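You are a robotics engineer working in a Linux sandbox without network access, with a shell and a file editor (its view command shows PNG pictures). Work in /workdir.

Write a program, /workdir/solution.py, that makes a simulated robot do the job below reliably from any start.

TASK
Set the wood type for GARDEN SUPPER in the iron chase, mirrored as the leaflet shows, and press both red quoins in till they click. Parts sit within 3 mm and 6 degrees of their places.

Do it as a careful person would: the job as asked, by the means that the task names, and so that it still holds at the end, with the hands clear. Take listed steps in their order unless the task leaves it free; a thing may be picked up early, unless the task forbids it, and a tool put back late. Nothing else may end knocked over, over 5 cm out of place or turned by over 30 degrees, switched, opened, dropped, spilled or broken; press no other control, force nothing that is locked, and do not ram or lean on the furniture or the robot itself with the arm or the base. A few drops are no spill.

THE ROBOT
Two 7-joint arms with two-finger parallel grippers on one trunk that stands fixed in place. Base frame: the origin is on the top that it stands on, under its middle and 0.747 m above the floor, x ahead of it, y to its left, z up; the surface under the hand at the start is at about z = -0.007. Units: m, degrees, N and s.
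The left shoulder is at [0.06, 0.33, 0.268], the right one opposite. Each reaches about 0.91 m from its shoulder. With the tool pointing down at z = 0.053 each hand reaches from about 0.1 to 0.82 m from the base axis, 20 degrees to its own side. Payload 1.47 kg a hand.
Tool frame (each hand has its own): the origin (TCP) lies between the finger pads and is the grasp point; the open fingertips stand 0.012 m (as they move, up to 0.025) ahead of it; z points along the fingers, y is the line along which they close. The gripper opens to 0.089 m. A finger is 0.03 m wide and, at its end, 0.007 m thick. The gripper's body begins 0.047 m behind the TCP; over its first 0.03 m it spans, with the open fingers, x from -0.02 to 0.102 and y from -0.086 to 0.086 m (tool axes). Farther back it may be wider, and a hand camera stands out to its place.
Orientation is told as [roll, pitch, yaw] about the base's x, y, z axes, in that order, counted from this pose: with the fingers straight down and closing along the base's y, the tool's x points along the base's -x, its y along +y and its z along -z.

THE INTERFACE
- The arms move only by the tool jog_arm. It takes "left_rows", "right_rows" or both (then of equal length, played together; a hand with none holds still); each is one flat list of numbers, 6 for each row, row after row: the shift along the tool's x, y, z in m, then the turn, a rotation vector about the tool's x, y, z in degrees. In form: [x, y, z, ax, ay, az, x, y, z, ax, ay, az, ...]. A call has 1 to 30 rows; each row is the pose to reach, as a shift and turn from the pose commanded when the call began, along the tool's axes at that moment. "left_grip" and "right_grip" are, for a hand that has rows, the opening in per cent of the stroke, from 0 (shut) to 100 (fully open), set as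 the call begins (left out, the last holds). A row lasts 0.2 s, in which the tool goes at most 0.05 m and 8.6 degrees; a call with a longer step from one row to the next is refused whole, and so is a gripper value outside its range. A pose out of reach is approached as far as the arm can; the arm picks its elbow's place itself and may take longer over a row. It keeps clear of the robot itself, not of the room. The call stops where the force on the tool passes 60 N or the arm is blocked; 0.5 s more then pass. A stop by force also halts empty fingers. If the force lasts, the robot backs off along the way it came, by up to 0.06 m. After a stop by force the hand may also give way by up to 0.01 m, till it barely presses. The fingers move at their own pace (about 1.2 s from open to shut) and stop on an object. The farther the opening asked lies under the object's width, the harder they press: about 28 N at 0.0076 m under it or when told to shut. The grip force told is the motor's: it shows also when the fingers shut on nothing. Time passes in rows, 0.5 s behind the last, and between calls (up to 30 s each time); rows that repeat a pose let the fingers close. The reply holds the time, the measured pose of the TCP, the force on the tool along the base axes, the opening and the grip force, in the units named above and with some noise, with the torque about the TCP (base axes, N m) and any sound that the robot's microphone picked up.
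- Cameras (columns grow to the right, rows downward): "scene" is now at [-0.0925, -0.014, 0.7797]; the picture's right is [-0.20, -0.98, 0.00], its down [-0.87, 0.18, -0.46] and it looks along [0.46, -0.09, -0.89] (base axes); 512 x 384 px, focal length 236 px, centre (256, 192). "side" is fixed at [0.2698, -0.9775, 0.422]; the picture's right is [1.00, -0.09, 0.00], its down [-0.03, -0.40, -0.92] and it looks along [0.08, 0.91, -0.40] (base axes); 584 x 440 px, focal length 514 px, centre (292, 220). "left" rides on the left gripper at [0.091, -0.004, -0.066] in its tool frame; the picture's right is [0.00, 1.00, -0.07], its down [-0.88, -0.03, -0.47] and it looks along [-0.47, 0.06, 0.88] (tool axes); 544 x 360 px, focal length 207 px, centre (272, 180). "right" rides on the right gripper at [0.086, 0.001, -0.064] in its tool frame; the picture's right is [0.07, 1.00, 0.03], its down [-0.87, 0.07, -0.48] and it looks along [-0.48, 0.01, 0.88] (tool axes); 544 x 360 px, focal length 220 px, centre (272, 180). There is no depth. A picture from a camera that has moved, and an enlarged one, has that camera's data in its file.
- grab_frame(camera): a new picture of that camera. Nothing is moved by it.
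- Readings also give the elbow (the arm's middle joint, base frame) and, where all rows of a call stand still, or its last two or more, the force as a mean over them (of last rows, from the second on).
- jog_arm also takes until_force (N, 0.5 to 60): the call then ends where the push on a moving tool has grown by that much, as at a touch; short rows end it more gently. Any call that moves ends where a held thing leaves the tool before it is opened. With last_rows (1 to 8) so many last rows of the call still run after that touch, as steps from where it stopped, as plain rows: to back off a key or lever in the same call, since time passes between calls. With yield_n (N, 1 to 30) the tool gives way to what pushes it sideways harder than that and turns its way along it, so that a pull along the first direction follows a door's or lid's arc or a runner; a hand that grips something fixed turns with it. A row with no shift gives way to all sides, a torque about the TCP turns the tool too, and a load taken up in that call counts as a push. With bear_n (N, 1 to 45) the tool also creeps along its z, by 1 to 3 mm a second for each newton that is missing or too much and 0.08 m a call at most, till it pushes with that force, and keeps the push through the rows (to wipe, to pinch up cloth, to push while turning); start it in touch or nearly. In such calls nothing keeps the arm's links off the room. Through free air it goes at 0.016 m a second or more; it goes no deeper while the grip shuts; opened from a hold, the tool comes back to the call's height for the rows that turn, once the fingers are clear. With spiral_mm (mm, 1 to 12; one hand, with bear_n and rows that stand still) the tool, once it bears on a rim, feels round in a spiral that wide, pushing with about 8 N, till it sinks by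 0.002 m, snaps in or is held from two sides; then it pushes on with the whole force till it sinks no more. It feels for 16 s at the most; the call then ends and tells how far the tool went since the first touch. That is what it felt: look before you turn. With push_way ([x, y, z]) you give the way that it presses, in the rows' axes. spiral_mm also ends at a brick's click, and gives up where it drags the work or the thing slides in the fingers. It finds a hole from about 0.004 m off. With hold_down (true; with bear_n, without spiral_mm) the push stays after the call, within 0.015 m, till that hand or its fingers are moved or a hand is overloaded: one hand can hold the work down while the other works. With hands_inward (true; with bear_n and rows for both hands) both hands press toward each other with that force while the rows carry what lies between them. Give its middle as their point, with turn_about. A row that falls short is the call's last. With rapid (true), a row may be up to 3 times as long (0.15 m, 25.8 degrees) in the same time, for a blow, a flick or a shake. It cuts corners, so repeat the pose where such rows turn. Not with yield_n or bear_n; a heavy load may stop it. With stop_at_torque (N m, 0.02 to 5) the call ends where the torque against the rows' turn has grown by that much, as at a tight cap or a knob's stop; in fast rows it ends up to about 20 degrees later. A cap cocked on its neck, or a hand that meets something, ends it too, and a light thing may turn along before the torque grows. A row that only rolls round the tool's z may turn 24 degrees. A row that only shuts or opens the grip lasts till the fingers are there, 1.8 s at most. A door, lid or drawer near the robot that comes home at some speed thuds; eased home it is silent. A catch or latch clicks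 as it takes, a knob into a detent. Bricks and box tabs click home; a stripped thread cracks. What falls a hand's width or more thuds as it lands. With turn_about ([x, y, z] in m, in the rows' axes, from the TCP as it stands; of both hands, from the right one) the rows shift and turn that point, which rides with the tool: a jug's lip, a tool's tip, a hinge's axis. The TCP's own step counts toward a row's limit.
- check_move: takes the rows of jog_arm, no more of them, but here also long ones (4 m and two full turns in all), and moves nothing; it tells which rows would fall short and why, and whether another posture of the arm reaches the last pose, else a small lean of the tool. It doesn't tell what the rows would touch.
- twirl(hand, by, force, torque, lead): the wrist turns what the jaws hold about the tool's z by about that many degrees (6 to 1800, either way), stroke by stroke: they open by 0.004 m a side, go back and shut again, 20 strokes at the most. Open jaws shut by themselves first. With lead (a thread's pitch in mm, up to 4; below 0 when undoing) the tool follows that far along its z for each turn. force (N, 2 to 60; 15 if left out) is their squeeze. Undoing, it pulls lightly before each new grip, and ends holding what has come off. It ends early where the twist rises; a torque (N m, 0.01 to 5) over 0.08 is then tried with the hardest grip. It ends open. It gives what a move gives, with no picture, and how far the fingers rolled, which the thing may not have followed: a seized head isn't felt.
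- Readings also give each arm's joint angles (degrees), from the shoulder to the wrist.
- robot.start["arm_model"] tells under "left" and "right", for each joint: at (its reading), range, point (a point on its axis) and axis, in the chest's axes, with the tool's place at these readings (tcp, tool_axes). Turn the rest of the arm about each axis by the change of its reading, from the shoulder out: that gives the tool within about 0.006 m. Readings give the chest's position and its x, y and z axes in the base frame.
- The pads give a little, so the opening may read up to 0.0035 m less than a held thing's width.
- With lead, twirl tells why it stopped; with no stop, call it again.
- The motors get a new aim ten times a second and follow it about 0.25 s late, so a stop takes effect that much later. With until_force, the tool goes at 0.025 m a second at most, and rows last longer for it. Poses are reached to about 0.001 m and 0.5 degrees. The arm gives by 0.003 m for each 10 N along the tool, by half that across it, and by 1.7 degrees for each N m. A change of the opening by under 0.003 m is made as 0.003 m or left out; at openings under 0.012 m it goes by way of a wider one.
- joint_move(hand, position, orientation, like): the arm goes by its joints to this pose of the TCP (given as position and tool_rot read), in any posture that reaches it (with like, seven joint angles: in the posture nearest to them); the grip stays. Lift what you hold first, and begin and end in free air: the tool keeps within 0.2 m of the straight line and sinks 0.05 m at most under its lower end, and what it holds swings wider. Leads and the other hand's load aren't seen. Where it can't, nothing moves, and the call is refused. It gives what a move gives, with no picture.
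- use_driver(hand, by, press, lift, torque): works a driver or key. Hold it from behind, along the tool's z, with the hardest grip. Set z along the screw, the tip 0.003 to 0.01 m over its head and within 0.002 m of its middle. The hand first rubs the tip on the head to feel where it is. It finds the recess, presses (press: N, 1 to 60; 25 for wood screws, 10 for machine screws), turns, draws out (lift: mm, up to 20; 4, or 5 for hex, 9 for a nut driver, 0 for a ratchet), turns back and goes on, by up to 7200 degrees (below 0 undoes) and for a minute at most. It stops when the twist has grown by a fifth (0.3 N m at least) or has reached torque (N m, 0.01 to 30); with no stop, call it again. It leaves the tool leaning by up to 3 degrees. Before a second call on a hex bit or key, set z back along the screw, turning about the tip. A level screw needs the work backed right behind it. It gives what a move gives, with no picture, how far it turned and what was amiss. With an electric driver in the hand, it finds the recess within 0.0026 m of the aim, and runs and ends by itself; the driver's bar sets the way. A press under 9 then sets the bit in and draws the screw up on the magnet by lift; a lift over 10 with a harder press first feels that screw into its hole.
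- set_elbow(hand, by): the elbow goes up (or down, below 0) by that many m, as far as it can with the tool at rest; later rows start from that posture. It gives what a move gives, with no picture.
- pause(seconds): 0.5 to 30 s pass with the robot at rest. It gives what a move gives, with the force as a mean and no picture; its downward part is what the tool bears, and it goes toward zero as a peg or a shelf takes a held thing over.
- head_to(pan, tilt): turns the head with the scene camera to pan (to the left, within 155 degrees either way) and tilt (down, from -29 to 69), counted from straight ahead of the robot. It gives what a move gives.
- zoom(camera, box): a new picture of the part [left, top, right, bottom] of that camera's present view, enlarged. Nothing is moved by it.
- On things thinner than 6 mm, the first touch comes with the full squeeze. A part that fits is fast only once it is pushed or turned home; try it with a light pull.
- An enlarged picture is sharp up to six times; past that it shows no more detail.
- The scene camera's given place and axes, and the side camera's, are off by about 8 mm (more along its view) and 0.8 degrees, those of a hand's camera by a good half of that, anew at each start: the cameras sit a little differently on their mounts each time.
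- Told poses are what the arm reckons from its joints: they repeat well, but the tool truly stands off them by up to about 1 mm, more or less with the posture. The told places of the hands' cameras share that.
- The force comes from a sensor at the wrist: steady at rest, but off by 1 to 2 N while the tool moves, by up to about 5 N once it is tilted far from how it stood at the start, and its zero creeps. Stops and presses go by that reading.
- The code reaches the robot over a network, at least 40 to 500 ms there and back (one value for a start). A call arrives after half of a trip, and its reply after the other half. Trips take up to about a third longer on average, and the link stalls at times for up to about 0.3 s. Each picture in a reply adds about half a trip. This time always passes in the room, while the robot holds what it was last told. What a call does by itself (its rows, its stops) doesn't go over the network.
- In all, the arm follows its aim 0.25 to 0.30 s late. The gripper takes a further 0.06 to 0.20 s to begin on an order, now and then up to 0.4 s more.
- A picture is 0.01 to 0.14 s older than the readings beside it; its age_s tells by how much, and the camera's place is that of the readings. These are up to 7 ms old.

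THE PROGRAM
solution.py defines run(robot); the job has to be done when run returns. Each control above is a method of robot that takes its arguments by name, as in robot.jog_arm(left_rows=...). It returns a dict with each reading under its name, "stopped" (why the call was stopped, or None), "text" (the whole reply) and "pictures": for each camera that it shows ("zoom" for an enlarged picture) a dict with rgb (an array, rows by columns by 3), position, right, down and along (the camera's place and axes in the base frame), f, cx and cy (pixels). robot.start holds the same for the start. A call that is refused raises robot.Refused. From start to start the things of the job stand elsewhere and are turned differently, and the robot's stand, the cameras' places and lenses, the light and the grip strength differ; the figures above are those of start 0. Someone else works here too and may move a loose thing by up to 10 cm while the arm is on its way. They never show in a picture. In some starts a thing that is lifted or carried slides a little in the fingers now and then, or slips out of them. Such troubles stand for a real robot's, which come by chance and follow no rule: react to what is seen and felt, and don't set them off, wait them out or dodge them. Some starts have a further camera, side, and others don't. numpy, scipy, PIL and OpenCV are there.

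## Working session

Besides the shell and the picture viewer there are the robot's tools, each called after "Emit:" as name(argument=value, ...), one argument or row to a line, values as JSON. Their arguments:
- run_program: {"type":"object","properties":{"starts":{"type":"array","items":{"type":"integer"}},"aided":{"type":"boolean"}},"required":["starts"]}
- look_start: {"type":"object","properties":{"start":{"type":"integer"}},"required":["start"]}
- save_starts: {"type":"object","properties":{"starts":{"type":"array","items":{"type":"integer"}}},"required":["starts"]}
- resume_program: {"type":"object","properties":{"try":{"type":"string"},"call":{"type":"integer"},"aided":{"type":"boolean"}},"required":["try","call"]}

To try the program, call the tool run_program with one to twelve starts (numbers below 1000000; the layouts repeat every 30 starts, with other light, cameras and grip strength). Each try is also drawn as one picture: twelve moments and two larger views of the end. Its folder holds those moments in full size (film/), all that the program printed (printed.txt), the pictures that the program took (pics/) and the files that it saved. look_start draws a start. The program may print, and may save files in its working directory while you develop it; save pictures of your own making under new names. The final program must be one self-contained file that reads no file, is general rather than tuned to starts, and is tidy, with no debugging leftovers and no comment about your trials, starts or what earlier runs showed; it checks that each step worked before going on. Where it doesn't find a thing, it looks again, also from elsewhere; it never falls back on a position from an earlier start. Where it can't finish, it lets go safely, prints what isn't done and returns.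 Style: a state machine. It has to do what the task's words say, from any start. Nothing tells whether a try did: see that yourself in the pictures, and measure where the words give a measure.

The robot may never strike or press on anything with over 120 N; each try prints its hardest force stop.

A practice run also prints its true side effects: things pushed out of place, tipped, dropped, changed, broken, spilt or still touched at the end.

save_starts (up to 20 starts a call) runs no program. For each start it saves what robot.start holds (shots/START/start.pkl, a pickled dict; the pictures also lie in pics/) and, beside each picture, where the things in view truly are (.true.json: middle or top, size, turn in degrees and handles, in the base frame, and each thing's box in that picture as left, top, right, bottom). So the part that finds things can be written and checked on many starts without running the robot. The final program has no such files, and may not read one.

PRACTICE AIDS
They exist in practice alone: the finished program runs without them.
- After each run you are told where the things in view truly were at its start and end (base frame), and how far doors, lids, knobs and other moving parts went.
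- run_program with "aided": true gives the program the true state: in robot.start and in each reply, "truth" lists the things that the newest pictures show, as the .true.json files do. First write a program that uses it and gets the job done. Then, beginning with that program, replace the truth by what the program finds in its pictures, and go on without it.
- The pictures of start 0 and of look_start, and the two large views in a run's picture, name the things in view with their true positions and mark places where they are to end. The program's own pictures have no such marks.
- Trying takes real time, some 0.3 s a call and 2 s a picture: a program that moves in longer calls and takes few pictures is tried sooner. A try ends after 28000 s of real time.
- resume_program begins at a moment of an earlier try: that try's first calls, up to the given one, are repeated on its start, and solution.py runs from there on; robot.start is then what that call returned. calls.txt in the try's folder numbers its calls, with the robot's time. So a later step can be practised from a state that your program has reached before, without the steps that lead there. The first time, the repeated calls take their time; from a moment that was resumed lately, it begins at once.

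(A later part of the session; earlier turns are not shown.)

```bash
cd /workdir && sed -n 1040,1500p solution.py
```

```text
    """The parts in one view, or in several views of one place. `strips` are poses where to expect one."""
    parts = []
    for view in views:
        for block in find_blocks(view, ground, scale):
            if len(views) == 1:
                parts.append(block)
            elif not any(part and part.kind == block.kind and part.coincides(block) for part in parts):
                parts.append(confirm_block(views, view, block))
    parts = [part for part in parts if part]
    parts += [quoin for quoin in find_quoins(views, ground, scale) if not any(map(quoin.coincides, parts))]
    for guess in (*strips, *(strip_guesses(views[0], ground, scale) if len(views) == 1 else ())):
        parts.append(fit_strip(views, part_shape("strip", scale), guess, ground))
    parts = distinct(part for part in parts if part)
    return [rescored(views, part) if len(views) > 1 and not part.shape.relief else part for part in parts]


# ---------------------------------------------------------------- the robot

DOWN = np.diag([-1.0, 1.0, -1.0, 1.0])  # the tool pointing down and closing along y
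STROKE = 88.7 * MM
FINGER_HALF_WIDTH = 15 * MM
TIP_THICKNESS = 7.3 * MM
SHUT_TIP = 5.5 * MM                     # from the TCP to where a shut fingertip pushes
RIB_THICKNESS = 14 * MM                 # of a finger with the rib on its back
RIB_START = 7 * MM                      # from the fingertip
WRIST = np.array([(0, 0, -165, 42), (0, 0, -210, 42), (0, 0, -255, 45)]) * MM  # spheres, in the tool frame
SLIP = "left the tool"                  # in the reason for a stop
MOST_INWARD = 98                        # degrees that an arm may turn toward the mast
MOST_FOLD = 168                         # degrees of the elbow, for a move by the joints
ELBOW_ROOM = 0.26                       # that an arm may take up outside its shoulder at the most
ROOM_WALL = Box.between((0, -1.5, -0.1), (0.5, 1.5, 1.5))  # with its face at x = 0


def tip_length(opening):
    """How far the fingertips stand ahead of the TCP; they swing on links."""
    return np.sqrt((55 * MM) ** 2 - (opening / 2 - 9 * MM) ** 2) - 30 * MM


def hand_spheres(opening):
    """Points and spheres (x, y, z, radius) that outline the hand, in the tool frame."""
    gap, tip = opening / 2, tip_length(opening)
    pad = grid(np.linspace(-1, 1, 7) * FINGER_HALF_WIDTH, (0, TIP_THICKNESS), np.arange(0, -33, -8) * MM, [0])
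    rib = grid((-7.5 * MM, 0, 7.5 * MM), [RIB_THICKNESS], np.arange(0, -25, -6) * MM - RIB_START, [0])
    links = np.array([(-6, 8, -42, 11), (6, 8, -42, 11), (0, 26, -61, 12), (0, 38, -72, 12)]) * MM
    body = np.array([(0, 22, -72, 31), (0, 15, -112, 37)]) * MM
    side = np.vstack([np.vstack([pad, rib, links]) + (0, gap, tip, 0), body])
    camera_and_motor = np.array([(95, 0, -78, 21), (60, 0, -110, 10), (-40, 0, -105, 26)]) * MM
    return np.vstack([side, side * (1, -1, 1, 1), camera_and_motor, WRIST])


def finger_screens(opening):
    """What the fingers hide from the hand's camera, in the tool frame."""
    gap, tip = opening / 2, tip_length(opening)
    pieces = [(FINGER_HALF_WIDTH, -0.6 * MM, RIB_THICKNESS, 0), (17 * MM, -2 * MM, 45 * MM, 34 * MM)]
    return [Box.between((-x - MM, sign * (gap + inner), -0.1), (x + MM, sign * (gap + outer), tip + MM - start))
            for x, inner, outer, start in pieces for sign in (-1, 1)]


class Link:
    """The robot's controls, its newest readings, what it has heard and whether it has felt a thing slip out."""

    def __init__(self, robot):
        self.robot = robot
        self.readings = dict(robot.start)
        self.sounds = []
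        self.slipped = False

    def call(self, control, **arguments):
        reply = getattr(self.robot, control)(**arguments)
        self.readings.update(reply)
        self.sounds += [line for line in reply["text"].splitlines() if line.startswith("heard")]
        self.slipped |= SLIP in (reply["stopped"] or "")
        return reply


class Camera:
    """One of the robot's cameras. `carrier` gives the pose of what it rides on, `screens` what rides along."""

    def __init__(self, link, name, carrier=lambda: np.eye(4), screens=lambda: []):
        self.link, self.name, self.carrier, self.screens = link, name, carrier, screens
        self.mount = np.eye(4)
        self.frame = self.whole()
        self.on_carrier = inv(carrier()) @ self.frame.told

    def _view(self, picture):
        return View(picture, self.mount, [box.moved(self.carrier()) for box in self.screens()])

    def whole(self):
        return self._view(self.link.call("grab_frame", camera=self.name)["pictures"][self.name])

    def preview(self, carrier):
        """The camera's geometry with its carrier at that pose."""
        self.frame.told, self.frame.mount = carrier @ self.on_carrier, self.mount
        self.frame.screens = [box.moved(carrier) for box in self.screens()]
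        return self.frame

    def close_up(self, points):
        """An enlarged picture of the part of the view that these points span."""
        pixels = self.preview(self.carrier()).project(points)
        low = np.clip(pixels.min(axis=0), 0, self.frame.size - 40)
        high = np.clip(pixels.max(axis=0), low + 40, self.frame.size)
        reply = self.link.call("zoom", camera=self.name, box=[int(edge) for edge in (*low, *high)])
        return self._view(reply["pictures"]["zoom"])


class Arm:
    """One arm: its readings, its kinematics and its plain moves. `aim` follows the commanded pose."""

    def __init__(self, link, name):
        self.link, self.name = link, name
        model = link.readings["arm_model"][name]
        chest = shift(*link.readings["chest position"])
        chest[:3, :3] = Rotation.from_matrix(np.transpose(link.readings["chest axes"])).as_matrix()
        self.rest_joints, self.limits = np.array(model["at"]), np.array(model["range"])
        self.points, self.axes = apply(chest, model["point"]), unit(np.array(model["axis"]) @ chest[:3, :3].T)
        self.rest_tool = chest @ shift(*model["tcp"])
        self.rest_tool[:3, :3] @= Rotation.from_matrix(np.transpose(model["tool_axes"])).as_matrix()
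        self.shoulder = self.points[0]
        self.side = np.sign(self.shoulder[1])
        self.walls = [ROOM_WALL.moved(shift(*self.shoulder[:2]) @ turn(z=90 * self.side) @ shift(ELBOW_ROOM))]
        self.parking = shift(*self.shoulder + (0.25, 0.07 * self.side, 0.21)) @ turn(z=180) @ DOWN
        self.camera = Camera(link, name, lambda: self.pose, lambda: finger_screens(self.opening))
        self.aim = self.pose

    def reading(self, what):
        return np.array(self.link.readings[f"{self.name}_{what}"], float)

    @property
    def pose(self):
        pose = shift(*self.reading("position"))
        pose[:3, :3] = Rotation.from_euler("xyz", self.reading("tool_rot"), degrees=True).as_matrix()
        return pose @ DOWN

    @property
    def joints(self):
        return self.reading("joint angles")

    @property
    def opening(self):
        return float(self.reading("gripper_width"))

    @property
    def force(self):
        return self.reading("ft_force")

    def chain(self, joints):
        """The tool's pose at these joint angles, with a point on each joint's axis and the axes."""
        rotation, offset, points, axes = np.eye(3), np.zeros(3), [], []
        for point, axis, angle in zip(self.points, self.axes, np.radians(joints - self.rest_joints)):
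            points.append(rotation @ point + offset)
            axes.append(rotation @ axis)
            rotation = rotation @ cv2.Rodrigues(axis * angle)[0]
            offset = points[-1] - rotation @ point
        moved = shift(*offset)
        moved[:3, :3] = rotation
        return moved @ self.rest_tool, np.array(points), np.array(axes)

    def solve(self, pose):
        """Joint angles for a pose, with the elbow up and in; None if it is out of reach."""
        out = apply(pose, (0, 0, -0.25)) - self.shoulder
        inward = self.axes[0, 2] * np.degrees(np.arctan2(out[1], out[0]))
        best, best_slack = None, 1.0
        for twist in (0, 25, -25, 50, -50) if inward < MOST_INWARD else ():
            joints = np.array([inward - twist, 0, twist, 115, 0, 65, 0])
            joints[6] = yaw_of(inv(self.chain(joints)[0]) @ pose) * np.sign(self.axes[6] @ self.rest_tool[:3, 2])
            joints = self.solve_near(joints, pose)
            if joints is not None and self.elbow_gap(joints) > 0 and self.slack(joints) > best_slack:
                best, best_slack = joints, self.slack(joints) + 3
            if best_slack > 12:
                break
        return best

    def solve_near(self, joints, pose):
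        """Joint angles for a pose that are near these and have the same twist of the upper arm; or None."""
        for _ in range(20):
            tool, points, axes = self.chain(joints)
            miss = np.r_[pose[:3, 3] - tool[:3, 3], 0.2 * cv2.Rodrigues(pose[:3, :3] @ tool[:3, :3].T)[0].ravel()]
            if norm(miss) < 0.3 * MM:
                return wrap(joints - self.limits.mean(axis=1)) + self.limits.mean(axis=1)
            slopes = np.hstack([np.cross(axes, tool[:3, 3] - points), 0.2 * axes]).T * [1, 1, 0, 1, 1, 1, 1]
            step = np.degrees(slopes.T @ np.linalg.solve(slopes @ slopes.T + 1e-4 * np.eye(6), miss))
            joints = joints + step * min(1, 30 / abs(step).max())
        return None

    def slack(self, joints):
        """Degrees left to the nearest end of a joint, or till the wrist is all but stretched."""
        return min((joints - self.limits[:, 0]).min(), (self.limits[:, 1] - joints).min(), joints[5] - 8)

    def elbow_gap(self, joints):
        """How far the upper arm and the elbow keep from the walls beside the arm."""
        _, points, axes = self.chain(joints)
        outline = [points[2], points[3] - 0.07 * axes[3], points[3] + 0.07 * axes[3]]
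        return min(wall.distance(outline).min() for wall in self.walls) - 0.06

    def _rows(self, poses):
        legs = [inv(self.aim) @ pose for pose in poses]
        return {f"{self.name}_rows": [float(value) for leg in legs for value in (*leg[:3, 3], *rotvec(leg))]}

    def move(self, *path, step=0.04, opening=None, **options):
        """Moves the tool through these poses on straight lines. Returns why it was stopped, or None."""
        poses = [self.aim]
        for start, end in zip((self.aim, *path), path):
            count = int(max(norm(end[:3, 3] - start[:3, 3]) / step, angle_between(start, end) / 8)) + 1
            poses += [between(start, end, k / count) for k in range(1, count + 1)]
        if opening is not None:
            options[f"{self.name}_grip"] = float(np.clip(100 * opening / STROKE, 0, 100))
        for first in range(1, len(poses), 30):
            rows = poses[first:first + 30]
            stopped = self.link.call("jog_arm", **self._rows(rows), **options)["stopped"]
            if stopped:
                self.aim = self._nearest_on(poses) if "row's line" in stopped else self.pose
                return stopped
            self.aim = rows[-1]
        return None

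    def _nearest_on(self, poses):
        here = self.pose
        steps = [between(a, b, part) for a, b in zip(poses, poses[1:]) for part in np.linspace(0, 1, 11)]
        return min(steps, key=lambda pose: norm((pose - here)[:3, 3]) + 0.02 * np.linalg.norm((pose - here)[:3, :3]))

    def set_opening(self, opening):
        """Opens or shuts the fingers and waits for them."""
        for _ in range(3):
            before = self.opening
            self.move(self.aim, opening=opening)
            if abs(self.opening - opening) < 2 * MM or abs(self.opening - before) < 0.3 * MM or self.squeezes:
                return

    def shut_on(self, width):
        """Shuts the fingers; returns whether they hold something of that width."""
        self.set_opening(width - 10 * MM)
        return self.squeezes and abs(self.opening - width) < 3.5 * MM

    @property
    def squeezes(self):
        return self.reading("grasp_force") > 8

    def reaches(self, *path):
        return "fall short" not in self.link.call("check_move", **self._rows(path))["text"]

    def swing(self, pose, joints):
        """Goes to a pose by the joints. Returns why it did not get there, or None."""
        angles = Rotation.from_matrix((pose @ DOWN)[:3, :3]).as_euler("xyz", degrees=True)
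        try:
            stopped = self.link.call("joint_move", hand=self.name, position=pose[:3, 3].tolist(),
                                     orientation=angles.tolist(), like=joints.tolist())["stopped"]
        except self.link.robot.Refused:
            return "refused"
        self.aim = self.pose if stopped else pose
        return stopped


# ---------------------------------------------------------------- the forme

ROWS = ("GARDEN"[::-1], ["strip"], ["leaf", "daisy", "leaf"], ["strip"], "SUPPER"[::-1], ["strip"], ["quoin"] * 2)


class Slot:
    """A part's place in the chase's frame. `filled` is the pose of the part that sits there."""

    def __init__(self, shape, x, y, row, column):
        self.shape, self.kind = shape, shape.kind
        self.pose = shift(x, y, shape.half[2])
        self.row, self.column = row, column
        self.ends_row = column == len(ROWS[row]) - 1
        self.filled = None
        self.clicked = False
        self.attempts = 0

    def __str__(self):
        return f"{self.kind} (row {self.row + 1}, place {self.column + 1})"

    @property
    def lag(self):
        """How far the part is from its place along y; below zero toward the seats."""
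        return (self.filled - self.pose)[1, 3]

    @property
    def rim(self):
        """Height of the wall or strip that the fingertips have to stay over."""
        beside_wall = self.row == 0 or self.kind == "strip"
        return (WALL_HEIGHT if beside_wall else SIZES["strip"][2] * MM) * self.shape.scale

    def takes(self, pose):
        """Whether a part at that pose in the chase is so near that closing up the rows brings it home."""
        if self.shape.reversible and pose[0, 0] < 0:
            pose = pose @ turn(z=180)
        x, y, z = (pose - self.pose)[:3, 3] / MM
        for_block = 3 if self.ends_row else 6, 7, 3
        beside, short, high = {"strip": (3, 25, 3), "quoin": (3, 3, 8)}.get(self.kind, for_block)
        return -3 < x < beside and -short < y < 3 and abs(z) < high and abs(yaw_of(pose)) < 6 and pose[2, 2] > 0.985


def lay_out(scale):
    """The slots in the order of setting: row by row from the far wall, with the play shared out evenly."""
    rows = [[part_shape(kind, scale) for kind in row] for row in ROWS]
    width, y = INNER * scale
    y_gap = 2 * (y - sum(row[0].half[1] for row in rows)) / (len(rows) + 1)
    slots = []
    for number, row in enumerate(rows):
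        x, x_gap = -width, 2 * (width - sum(shape.half[0] for shape in row)) / (len(row) + 1)
        y -= y_gap + 2 * row[0].half[1]
        for column, shape in enumerate(row):
            x += x_gap + 2 * shape.half[0]
            middle = x - shape.half[0], y + shape.half[1]
            if shape.kind == "quoin":
                middle = SEAT * (2 * column - 1, 1) * scale
            slots.append(Slot(shape, *middle, number, column))
    return slots


# ---------------------------------------------------------------- the work place

CARRY_HEIGHT = 0.05                     # of the lowest point of hand and load, over the table
DETOURS = (None, None, (0.28, -0.17, -0.13), (0.33, 0, -0.1))  # from the left shoulder
CLEAR_WIDTH = 0.45                      # from the chase to where other things may stand on the left
ROOM_WIDTH = 0.68                       # from the chase to where a wall may be on the left
MOST_ASKEW = 8                          # degrees that the table and its walls may be turned against the robot
CLUTTER_HEIGHT = 0.07
MAST = Box.between((-0.06, 0, 0), (-0.04, 0, 0.8), 0.04)


class Bench:
    """What is known of the work place, and the ways through it."""

    def __init__(self, arms):
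        self.arms = arms
        self.table = 0.0
        self.body = [MAST] + [Box.between(arm.shoulder * (1, 1, 0), arm.shoulder, 0.058) for arm in arms]
        self.fixtures = self.body
        self.clutter, self.bumps = [], []
        self.chase, self.chase_shape = None, ChaseShape(1.0)
        self.slots, self.loose = [], []
        self.at_work = list(arms)

    @property
    def scale(self):
        return self.chase_shape.scale

    def set_backdrop(self, leaflet):
        """Keeps the arms off the leaflet, if it was seen, off the walls and off what stands beside the work."""
        x, y = self.chase[:2, 3]
        yaw = np.clip(yaw_of(leaflet.pose), -MOST_ASKEW, MOST_ASKEW) if leaflet else MOST_ASKEW
        left = ROOM_WALL.moved(shift(x, y) @ turn(z=90 + yaw) @ shift(ROOM_WIDTH))
        self.arms[0].walls[1:] = [left]
        if leaflet:
            top = apply(leaflet.pose, leaflet.half * (1, 0, 1))
            self.fixtures = self.body + [left, ROOM_WALL.moved(shift(*top[:2]) @ turn(z=yaw / 2)), leaflet]
        else:
            self.fixtures = self.body + [left, ROOM_WALL.moved(shift(x + 0.2) @ turn(y=LEAFLET_LEAN / 2))]
        self.clutter = [Box.between((x - 0.15, y + CLEAR_WIDTH, -1), (1.5, 1.5, self.table + CLUTTER_HEIGHT))]

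    def covers(self, point):
        """Whether a point lies in the work area or just beside it."""
        x, y = point[:2] - self.chase[:2, 3]
        return abs(y) < CLEAR_WIDTH + 0.09 and -0.42 < x < 0.33

    def spots(self, start):
        """Points all over the work area, the nearest to that one first."""
        spots = grid((-0.19, -0.02, 0.15), np.arange(-3, 4) * 0.15) + self.chase[:2, 3]
        return sorted(spots, key=lambda spot: norm(spot - start[:2]))

    def strays(self):
        """The loose parts that lie in or on the chase."""
        inside = Box(self.chase, (*self.chase_shape.outer - 5 * MM, 1))
        spots = grid(np.linspace(-1, 1, 9), (-1, 1), (-1, 1))
        return [part for part in self.loose
                if part.credible and inside.distance(apply(part.pose, spots * part.shape.half)).min() < 0]

    def has_room_for(self, part):
        """Whether a sighting can be that of a loose part: in the work area, on the table and inside nothing else."""
        solids = self.forme() + self.fixtures + [self.chase_shape.plate.grown(3 * MM).moved(self.chase)]
        return (part.box.corners()[:, 2].min() > self.table - 0.012 and self.covers(part.pose[:3, 3])
                and all(box.distance(part.pose[:3, 3]) > 0 for box in solids))

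    def filled(self):
        return [slot for slot in self.slots if slot.filled is not None]

    def front_row(self):
        """The filled slots of the newest row."""
        filled = self.filled()
        return [slot for slot in filled if slot.row == filled[-1].row]

    def room_left(self):
        """How far the newest row could slide from its place toward the near wall."""
        slot = self.filled()[-1]
        return slot.pose[1, 3] - slot.shape.half[1] + self.chase_shape.inner[1]

    def drag_strips(self):
        """Notes each strip as lagging at least as much as the blocks behind it."""
        for strip in (slot for slot in self.filled() if slot.kind == "strip"):
            lag = min(slot.lag for slot in self.filled() if 0 <= strip.row - slot.row < 2)
            strip.filled = shift(y=lag) @ strip.pose

    def contents(self, without=None):
        """The parts that are set, in the chase's frame."""
        return [slot.shape.bounds.moved(slot.filled) for slot in self.filled() if slot is not without]

    def forme(self, without=None):
        return [box.moved(self.chase) for box in self.chase_shape.walls + self.contents(without)]

    def things(self, without=None):
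        loose = [part.box for part in self.loose if part is not without and part.credible]
        return [self.chase_shape.plate.moved(self.chase)] + self.forme() + loose

    def clearance(self, pose, spheres, boxes):
        """The least distance of spheres that ride with a pose from these boxes and the table."""
        points = apply(pose, spheres[:, :3])
        near = [box.distance(points) for box in boxes if box.distance(pose[:3, 3]) < 0.35]
        return (np.min(near + [points[:, 2] - self.table], axis=0) - spheres[:, 3]).min()

    def obstacles(self, arm):
        """The fixtures, the clutter, where an arm met something, and the other arm's shoulder and parked hand."""
        other = next(other for other in self.arms if other is not arm)
        bulge = other.shoulder + (0.02, 0.072 * arm.side, 0)
        shoulder = Box.between(bulge, bulge + (0, 0, 0.05), 0.065)
        hand = Box.between((-0.07, -0.085, -0.4), (0.115, 0.085, 0.06), 0.02).moved(other.parking)
        return self.fixtures + self.clutter + self.bumps + [shoulder, hand]

    def forearm_gap(self, arm, joints):
        forearm = np.linspace(*arm.chain(joints)[1][3:5], 6)
        return min(box.distance(forearm).min() for box in self.obstacles(arm)) - 0.05

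    def park(self, arm):
        """Takes an arm up in front of its shoulder, out of the scene camera's way."""
        if self._go(arm, arm.parking, None):
            self.at_work.remove(arm)

    def park_all(self, but=None):
        for arm in sorted(self.at_work, key=lambda arm: -arm.pose[1, 3] * arm.side):
            if arm is not but:
                self.park(arm)

    def travel(self, arm, goal, load=None):
        """Takes the tool to a pose over all that lies on the table. `load` is the box that it holds."""
        self.park_all(but=arm)
        self.at_work = [arm] + [other for other in self.at_work if other is not arm]
        return self._go(arm, goal, load)

    def _go(self, arm, goal, load):
        """Takes the tool into the open, swings it over by the joints, if need be by a detour, and brings it down."""
        joints = arm.solve(goal)
        if joints is None:
            return False
        spheres = hand_spheres(arm.opening)
        if load:
            spheres = np.vstack([spheres, np.c_[load.corners(), np.zeros(8)]])
        bumps = len(self.bumps)
        for way_out, swings, way_in in self._routes(arm, goal, joints, spheres):
            free = self._follow(arm, way_out)
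            if free and all(self._swing(arm, *swing) for swing in swings):
                return self._follow(arm, way_in)
            if len(self.bumps) > bumps or (load and arm.link.slipped):
                break
            if not free:
                self._unfold(arm, spheres)
        return False

    def _routes(self, arm, goal, joints, spheres):
        """Clear routes from where the arm is now: the way out, the poses and postures to swing to, and the way in."""
        for detour in DETOURS:
```

```bash
cd /workdir && sed -n 1500,1930p solution.py
```

```text
        for detour in DETOURS:
            for height in (CARRY_HEIGHT, 0.075, 0.12):
                way_out, start = self._into_the_open(arm, arm.aim, arm.joints, spheres, height)
                way_in, end = self._into_the_open(arm, goal, joints, spheres, height)
                postures = [start, end]
                if detour:
                    via = arm.shoulder + np.multiply(detour, (1, arm.side, 1))
                    middle = arm.solve(shift(*via) @ turn(z=180) @ DOWN)
                    if middle is None:
                        break
                    postures[1:1] = [np.r_[middle[:6], posture[6]] for posture in postures]
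                if all(self._passable(arm, *leg, spheres) for leg in zip(postures, postures[1:])):
                    poses = [arm.chain(posture)[0] for posture in postures[1:-1]] + way_in[-1:]
                    yield way_out, zip(poses, postures[1:]), way_in[::-1]
                    break

    def _swing(self, arm, pose, joints):
        """Swings an arm over and returns whether it arrived; if it meets something, it goes back and keeps off."""
        start = arm.aim, arm.joints
        stopped = arm.swing(pose, joints)
        if stopped not in (None, "refused") and SLIP not in stopped:
            self.bumps.append(Box(arm.pose @ shift(z=-0.12), (0.02, 0.02, 0.12)))
            arm.swing(*start)
        return not stopped

    def _into_the_open(self, arm, pose, joints, spheres, height):
        """The way from a pose up to that height and away from the robot's body; and the joint angles at its end."""
        lift = height - self.clearance(pose, spheres, [])
        if self.clearance(shift(z=max(lift, 0)) @ pose, spheres, self.clutter) < 0.02:
            lift += CLUTTER_HEIGHT + 0.025 - height
        lift *= lift > 1 * MM
        nearest = min(self.body, key=lambda box: box.distance(pose[:3, 3]))
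        ways = unit((pose - nearest.pose)[:2, 3]), unit(apply(pose, WRIST[-1, :3])[:2] - arm.shoulder[:2])
        least_slack = min(arm.slack(joints) - 1, 2)
        for retreat, away in [(0, ways[0]), *itertools.product((0.03, 0.06, 0.1, 0.14), ways)]:
            end = shift(*away * retreat, lift) @ pose
            found = arm.solve_near(joints, end)
            if (found is not None and found[3] < MOST_FOLD and arm.slack(found) > least_slack
                    and self.clearance(end, spheres, self.body) > 0.025):
                break
        way = [pose] + [shift(*away * 0.01, lift) @ pose] * bool(lift and retreat) + [end] * bool(lift or retreat)
        return way, joints if found is None else found

    def _unfold(self, arm, spheres):
        """Frees an arm caught at the ends of its joints: the elbow opens, the wrist turns back, the hand rises."""
        here = arm.chain(arm.joints)[0]
        eased = np.clip(arm.joints, arm.limits[:, 0] + 12, arm.limits[:, 1] - 12)
        for elbow, shoulder in itertools.product((-10, -5), (0, -4, 4, -8)):
            pose = arm.chain(eased + (0, shoulder, 0, elbow, 0, 0, 0))[0] @ inv(here) @ arm.aim
            rise = self.clearance(arm.aim, spheres, []) + 0.02 - self.clearance(pose, spheres, [])
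            pose = shift(z=max(0, rise)) @ pose
            if self.clearance(pose, spheres, self.obstacles(arm)) > 0.015 and arm.reaches(pose):
                arm.move(pose, step=0.01, until_force=8)
                return

    def _passable(self, arm, one, other, spheres):
        """Whether the even way from one posture to the other is clear, or no nearer to anything than its ends."""
        postures = np.linspace(one, other, 5 + int(abs(other - one).max() / 12))
        poses = [arm.chain(joints)[0] for joints in postures]
        gaps = np.array([(self.clearance(pose, spheres, self.obstacles(arm)) - 0.02,
                          self.clearance(pose, spheres, []) - 0.044,
                          self.forearm_gap(arm, joints) - 0.02,
                          arm.elbow_gap(joints)) for pose, joints in zip(poses, postures)])
        bow = norm((poses[len(poses) // 2] - (poses[0] + poses[-1]) / 2)[:3, 3])
        return bow < 0.16 and (gaps.min(axis=0) > np.minimum(0, np.minimum(gaps[0], gaps[-1])) - 4 * MM).all()

    @staticmethod
    def _follow(arm, way):
        """Moves the tool on from the first pose of a way, through the others; returns whether it arrived."""
        if len(way) == 1:
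            return True
        if (len(way) > 2 and not arm.reaches(*way[1:])) or arm.move(*way[1:], way[-1]):
            return False
        if norm((arm.pose - way[-1])[:3, 3]) > 5 * MM or angle_between(arm.pose, way[-1]) > 3:
            arm.aim = arm.pose
            return False
        return True

    def viewpoints(self, arms, points, surround, eye):
        """Arms and tool poses that put the hand's camera at the eye, or near it, with the points in plain view."""
        turns = [turn(z=yaw) @ turn(y=lean) @ DOWN for yaw in range(0, 360, 30) for lean in (0, -25, 30)]
        inward = unit(np.array([0.33, 0.0, eye[2] + 0.1]) - eye)
        for retreat, arm in itertools.product((0, 0.04, 0.08, 0.13), arms):
            spheres = hand_spheres(arm.opening)
            handy = sorted(turns, key=lambda pose: angle_between(arm.aim, pose) + 400 * (1 + pose[2, 2]))
            for pose in [arm.aim] + handy:
                pose = placed(pose, eye + inward * retreat - pose[:3, :3] @ arm.camera.on_carrier[:3, 3])
                view = arm.camera.preview(pose)
                if (view.shows(points).all() and view.frames(surround).all()
                        and self.clearance(pose, spheres, []) > CARRY_HEIGHT
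                        and self.clearance(pose, spheres, self.obstacles(arm)) > 0.027):
                    joints = arm.solve(pose)
                    if (joints is not None and joints[3] < MOST_FOLD and self.forearm_gap(arm, joints) > 0.01
                            and any(self._routes(arm, pose, joints, spheres))):
                        yield arm, pose

    def look(self, arms, subject, way, margin):
        """A close-up of a box with that margin round it, by a hand camera that stands that way off it; or None."""
        corners = subject.corners()
        rim = grid((-margin, margin), (-margin, margin), [0]) @ levelled(subject.pose)[:3, :3].T
        needed, wanted = ((corners[:, None] + rim * part).reshape(-1, 3) for part in (0.5, 1))
        for arm, pose in itertools.islice(self.viewpoints(arms, corners, needed, subject.pose[:3, 3] + way), 4):
            if self.travel(arm, pose):
                return arm.camera.close_up(wanted)
        return None

    def arms_for(self, point):
        """The arms, the handier one for that place first."""
        return sorted(self.arms, key=lambda arm: norm(point - arm.shoulder) - 0.1 * (arm in self.at_work))


# ---------------------------------------------------------------- choosing a grasp

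TIPPING = 48                            # degrees at which a strip falls from its narrow side onto its broad one
LEAST_DEPTH = 3 * MM                    # by which the fingertips have to reach down a part's sides


class Grasp:
    """A way to take a part.

    `pose` is the part's pose, `grip` the tool's pose in the part's frame and `width` the size between the pads.
    With `rest`, the part can't be set from this grasp and is first put down elsewhere, turned that way up.
    """

    def __init__(self, part, pose, frame, along, height, lean=0, rest=None):
        self.part, self.shape, self.pose, self.rest = part, part.shape, pose, rest
        box = part.shape.bounds.reframed(frame)
        self.width = 2 * box.half[1]
        self.grip = (box.pose @ shift(along, 0, height - box.half[2]) @ turn(y=lean) @ DOWN
                     @ shift(z=-tip_length(self.width)))
        self.cost = abs(lean) / 40
        self.arm = self.opening = None

    @property
    def tool(self):
        return self.pose @ self.grip

    @property
    def progress(self):
        """How the part ends up: -1 upside down, 0 on its side, 1 upright, 2 in its slot."""
        return 2 if self.rest is None else self.rest[2, 2]

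    @property
    def fingertips(self):
        """The corners of the fingertips, in the part's frame."""
        corner = FINGER_HALF_WIDTH, self.width / 2, tip_length(self.width)
        return apply(self.grip, grid((-1, 1), (-1, 1), [1]) * corner)

    @property
    def depth(self):
        """How far the fingertips reach down the sides of the part's body."""
        up = resting_frames(self.pose)[0][:3, 2]
        return self.shape.half @ abs(up) - (self.fingertips @ up).min()

    @property
    def load(self):
        """The held part, in the tool frame."""
        return self.shape.bounds.moved(inv(self.grip))


def setting_grasps(part, slot):
    """Grasps from above that leave the fingers clear of all else in the chase."""
    half = part.shape.half
    if part.kind == "strip":
        quarter, height, spots = 0, 2 * half[2] - 6 * MM, (0, 12, -12, 24, -24)
    elif part.kind == "quoin":
        quarter, height, spots = 90, slot.rim + 1.8 * MM, (0, 3, -3)
    else:
        least = max(0, (FINGER_HALF_WIDTH - half[0]) / MM + 3)
        quarter, height, spots = 0, slot.rim + 1.3 * MM, (least, least + 3) + (10, -8) * (part.kind == "leaf")
    for pose in [part.pose, part.pose @ turn(z=180)][:1 + part.shape.reversible]:
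        for (rank, spot), side in itertools.product(enumerate(spots), (1, -1)):
            grasp = Grasp(part, pose, turn(z=quarter + 90 - 90 * side), side * spot * MM, height)
            grasp.cost += 0.15 * rank
            yield grasp


def moving_grasps(part):
    """Grasps for putting a part down elsewhere; one that lies on another face is turned toward upright."""
    for frame, lean, roll in itertools.product(resting_frames(part.pose), range(-30, 61, 15), (0, 90, -90)):
        half, up = part.shape.bounds.reframed(frame).half, frame[2, 2]
        rest = turn(y=roll) @ inv(frame)
        if half[1] > 0.035 or not -30 <= lean + roll <= 60 or (roll and rest[2, 2] < up + 0.5):
            continue
        lowest = [3 * MM + FINGER_HALF_WIDTH * abs(np.sin(np.radians(angle))) for angle in (lean, lean + roll)]
        if roll:
            spots = [(np.sign(roll) * (half[0] - max(lowest[1], half[0] - 6 * MM)), max(lowest[0], half[2] - 6 * MM))]
        elif part.kind == "strip":
            spots = [(k * 20 * MM, max(lowest[0], 2 * half[2] - 6 * MM)) for k in (0, 1, -1, 2, -2)]
        else:
            top = 2 * half[2] - part.shape.relief * (up > 0.5)
            heights = np.maximum(lowest[0], (0.8 * half[2], top - 5.5 * MM, top - LEAST_DEPTH))
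            spots = [(k * max(half[0] - 12 * MM, 9 * MM), height) for height in heights for k in (0, 1, -1)]
        for rank, (along, height) in enumerate(spots):
            grasp = Grasp(part, part.pose, frame, along, height, lean, rest)
            grasp.cost += 0.3 * (rank > 0) + 1.5 * (grasp.depth < 5 * MM)
            yield grasp


def tipping_grasp(grasp):
    """The grasp that a hand has on the very top of a strip that stands on its narrow side, to lay it flat."""
    along, height = inv(grasp.grip)[0, 3], 2 * grasp.shape.half[1] - LEAST_DEPTH
    tipping = Grasp(grasp.part, None, turn(x=90), along, height, rest=turn(x=TIPPING - 90))
    tipping.arm, tipping.opening, tipping.pose = grasp.arm, grasp.opening, grasp.arm.pose @ inv(tipping.grip)
    return tipping


def reach_cost(bench, arm, pose):
    """How awkward a tool pose is for an arm; None if it is out of reach."""
    joints = arm.solve(pose) if norm(pose[:3, 3] - arm.shoulder) < 0.8 else None
    if joints is None:
        return None
    gap = min(bench.forearm_gap(arm, joints), bench.clearance(pose, WRIST, bench.obstacles(arm)))
    if gap < 0:
        return None
    return (max(0, 1 - arm.slack(joints) / 12) + max(0, 1 - gap / 0.05) + 2 * norm(pose[:2, 3] - arm.shoulder[:2])
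            + 0.25 * (arm not in bench.at_work))


def feasible_grasps(bench, part, grasps, failed, slot=None):
    """Those of the grasps that are clear and in reach, each with its arm and opening; the best first."""
    things, found = bench.things(without=part), []
    for grasp in grasps:
        tool, rooms = grasp.tool, []
        for gap in (7 * MM, 4.5 * MM, 2.5 * MM):
            spheres = hand_spheres(grasp.width + 2 * gap)
            rooms.append((min(gap, bench.clearance(tool, spheres, things + bench.fixtures)), gap))
        room, gap = max(rooms)
        if room < 0.8 * MM:
            continue
        spheres = hand_spheres(grasp.width + 2 * gap)
        body_room = bench.clearance(tool, spheres[spheres[:, 3] > 0], bench.fixtures)
        cost = grasp.cost + 2 * max(0, 1 - room / (5 * MM)) + 2 * max(0, 1 - body_room / 0.03)
        poses = [tool, tool @ shift(z=-0.05)] + ([bench.chase @ slot.pose @ grasp.grip] if slot else [])
        for arm in bench.arms:
            costs = list(itertools.takewhile(lambda c: c is not None, (reach_cost(bench, arm, pose) for pose in poses)))
            if len(costs) == len(poses):
                option = copy.copy(grasp)
                option.arm, option.opening = arm, grasp.width + 2 * gap
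                option.cost = cost + max(costs) + 3 * sum(
                    one is arm and apart(pose, tool) < 0.02 and angle_between(pose, tool) < 10 for one, pose in failed)
                found.append(option)
    return sorted(found, key=lambda grasp: grasp.cost - 5 * grasp.progress)


def moving_grasp(bench, part, failed):
    """The best grasp for putting a part down elsewhere, or None."""
    return next(iter(feasible_grasps(bench, part, moving_grasps(part), failed)), None)


def choose_grasp(bench, part, slot, failed):
    """The grasp that brings a part nearer to its slot, or None."""
    if part.upright and part.kind == slot.kind and part not in bench.strays():
        direct = feasible_grasps(bench, part, setting_grasps(part, slot), failed, slot)
        if direct and direct[0].cost < 5:
            return direct[0]
    return moving_grasp(bench, part, failed)


def resting_places(bench, grasp, overview):
    """Poses where a held part can be put down; first those from which it can well be taken on toward a slot."""
    slot, others = next(slot for slot in bench.slots if slot.kind == grasp.shape.kind), []
    for pose in itertools.islice(free_poses(bench, grasp, overview), 48):
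        part = Part(grasp.shape, levelled(pose) if slot.kind == "strip" else pose, 1.0)
        onward = choose_grasp(bench, part, slot, [])
        cost = onward.cost if onward and onward.progress > part.pose[2, 2] + 0.5 else np.inf
        if cost < 2.2:
            yield pose
        else:
            others.append((cost, pose))
    yield from (pose for _, pose in sorted(others, key=lambda other: other[0]))


def free_poses(bench, grasp, overview):
    """Poses of a held part on free, even ground that the hand can bring it to; the best first."""
    arm, boxes = grasp.arm, bench.things() + bench.fixtures + bench.clutter
    spots = grid(np.arange(0.16, 0.5, 0.02), bench.chase[1, 3] + np.arange(-0.34, 0.35, 0.02), [bench.table])
    handiness = 3 * abs(norm(spots[:, :2] - arm.shoulder[:2]) - 0.38) + norm(spots - arm.pose[:3, 3])
    body = grid(np.linspace(-1, 1, 7), (-1, 1), (-1, 1)) * (grasp.shape.half + 5 * MM)
    spheres = hand_spheres(grasp.width + 12 * MM)
    spheres[:, 3] += np.where(spheres[:, 3] > 0, 8 * MM, 2 * MM)
    options = []
    for yaw in range(0, 360, 30):
        rest = turn(z=yaw) @ grasp.rest
        hand = apply(rest @ grasp.grip, spheres[:, :3])[:, 2] - spheres[:, 3] - 0.1 * MM
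        rest = shift(z=-min(*hand, *apply(rest, grasp.shape.bounds.corners())[:, 2])) @ rest
        points = spots[:, None] + apply(rest, body) * (1, 1, 0)
        room = np.min([box.distance(points + (0, 0, 8 * MM)) for box in boxes], axis=(0, 2))
        uneven = np.ptp(woodness(overview.sample(overview.project(points)), 1.0), axis=1)
        costs = (4 * np.maximum(0, 1 - room / 0.04) ** 2 + 3 * np.maximum(0, uneven - 0.2) + handiness
                 + angle_between(rest @ grasp.grip, arm.pose) / 1000)
        options += [(costs[norm(spots - spot).argmin()], shift(*spot) @ rest)
                    for _, spot in best_places((room > 4 * MM) / costs[None], spots, 10, 0.045)]
    for _, pose in sorted(options, key=lambda option: option[0]):
        tool = pose @ grasp.grip
        if bench.clearance(tool, spheres, boxes) > 0:
            cost, drawn_back = reach_cost(bench, arm, tool), arm.solve(tool @ shift(z=-0.05))
            if cost is not None and cost < 2 and drawn_back is not None and drawn_back[3] < MOST_FOLD:
                yield pose


# ---------------------------------------------------------------- the job

MOST_ATTEMPTS = 70                      # looks and grasps, for one slot
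TOUCH = {"step": 1 * MM, "until_force": 2.5}
LOWER = {"step": 3 * MM, "until_force": 4}
RELEASE = 3.6 * MM                      # by which the fingers open inside the chase
SIDE_GAP = 3.5 * MM                     # that a part keeps from its neighbours on its way down
CALIBRATION_VIEWS = ((90, 0.17, 0, 0), (90, 0.24, 25, 0.08), (180, 0.24, 0, 0.12), (180, 0.24, 0, -0.12),
                     (-90, 0.17, 0, 0), (-90, 0.24, 25, -0.08))  # turn, height, lean, shift sideways


class CannotFinish(Exception):
    """The job can't go on."""


class Slipped(Exception):
    """The held part has left the fingers."""


class Job:
    """A state machine: each state is a method that returns the next state, or None at the end."""

    def __init__(self, robot):
        self.link = Link(robot)
        self.arms = [Arm(self.link, name) for name in ("left", "right")]
        self.bench = Bench(self.arms)
        self.scene = self.overview = None
        self.slot = self.part = self.grasp = None
        self.holding = self.disturbed = False
        self.failed_grasps, self.false_sightings = [], []
        self.searches = iter(())

    def run(self):
        state = self.prepare
        try:
            while state:
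                try:
                    state = state()
                except Slipped:
                    state = self.recover
        except Exception as reason:  # whatever ends the job, the hands have to let go
            print(f"Stopped: {reason}")
            self.let_go()
        self.bench.park_all()
        self.report()

    # ------------------------------------------------------------ states: getting to know the bench

    def prepare(self):
        """Finds the chase and its size, and calibrates the cameras on it."""
        bench = self.bench
        bench.park_all()
        self.link.call("head_to", pan=0, tilt=62)
        self.scene = Camera(self.link, "scene")
        bench.chase = self.spot_chase()
        leaflet = find_leaflet(self.scene.whole(), bench.chase, bench.table)
        bench.set_backdrop(leaflet)
        sizes = [self.calibrate_hand(arm) for arm in self.arms]
        bench.chase_shape = ChaseShape(float(np.mean(sizes)))
        bench.table = bench.chase[2, 3] - bench.chase_shape.floor
        bench.slots = lay_out(bench.scale)
        bench.park_all()
        self.calibrate_scene()
        if leaflet:
            view = self.scene.close_up(leaflet.grown(0.04).corners())
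            bench.set_backdrop(find_leaflet(view, bench.chase, bench.table) or leaflet)
        self.survey()
        return self.choose

    def choose(self):
        """Picks the next slot and the likeliest sighting of a part for it; what lies loose in the chase comes first."""
        bench, strays = self.bench, self.bench.strays()
        if self.disturbed:
            return self.check_forme
        slot = next((slot for slot in bench.slots if slot.filled is None), None)
        if slot is None:
            return self.review
        if slot is not self.slot:
            self.slot, self.failed_grasps, self.searches = slot, [], self.ways_to_search()
        self.part = best_of(part for part in strays or bench.loose if part.kind == slot.kind) or best_of(strays)
        self.disturbed = bool(strays)
        return self.inspect if self.part else self.search

    def search(self):
        """Looks for a missing part in the next way that is left."""
        way = next(self.searches, None)
        if way is None:
            raise CannotFinish(f"no part found for {self.slot}")
        way()
        return self.choose

    def inspect(self):
        """Takes a close look at the part; one that has fallen into its slot stays there."""
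        bench, slot = self.bench, self.slot
        self.count_attempt()
        part = self.part = self.look_closely(self.part)
        strays = bench.strays()
        if part not in strays:
            return self.choose if part is None or part.kind != slot.kind or strays or self.disturbed else self.plan
        if part.kind == slot.kind and part.faced and slot.takes(inv(bench.chase) @ part.pose):
            bench.loose.remove(part)
            slot.filled = placed(slot.pose, (*(inv(bench.chase) @ part.pose)[:2, 3], slot.pose[2, 3]))
            return self.check_part
        return self.plan

    def plan(self):
        """Decides how to take the part."""
        self.count_attempt()
        self.grasp = choose_grasp(self.bench, self.part, self.slot, self.failed_grasps)
        return self.pick if self.grasp else self.make_room

    def count_attempt(self):
        self.slot.attempts += 1
        if self.slot.attempts > MOST_ATTEMPTS:
            raise CannotFinish(f"too many attempts at {self.slot}")

    def make_room(self):
        """Moves away the nearest neighbour of a part that can't be taken."""
        bench = self.bench
        others = [part for part in bench.loose if part is not self.part and part.credible]
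        for other in sorted(others, key=lambda other: other.box.distance(self.part.pose[:3, 3]))[:5]:
            other = self.look_closely(other)
            if other is None:
                return self.choose
            self.grasp = moving_grasp(bench, other, self.failed_grasps)
            if self.grasp:
                self.part = other
                return self.pick
        raise CannotFinish(f"no way to take the part for {self.slot}")
```

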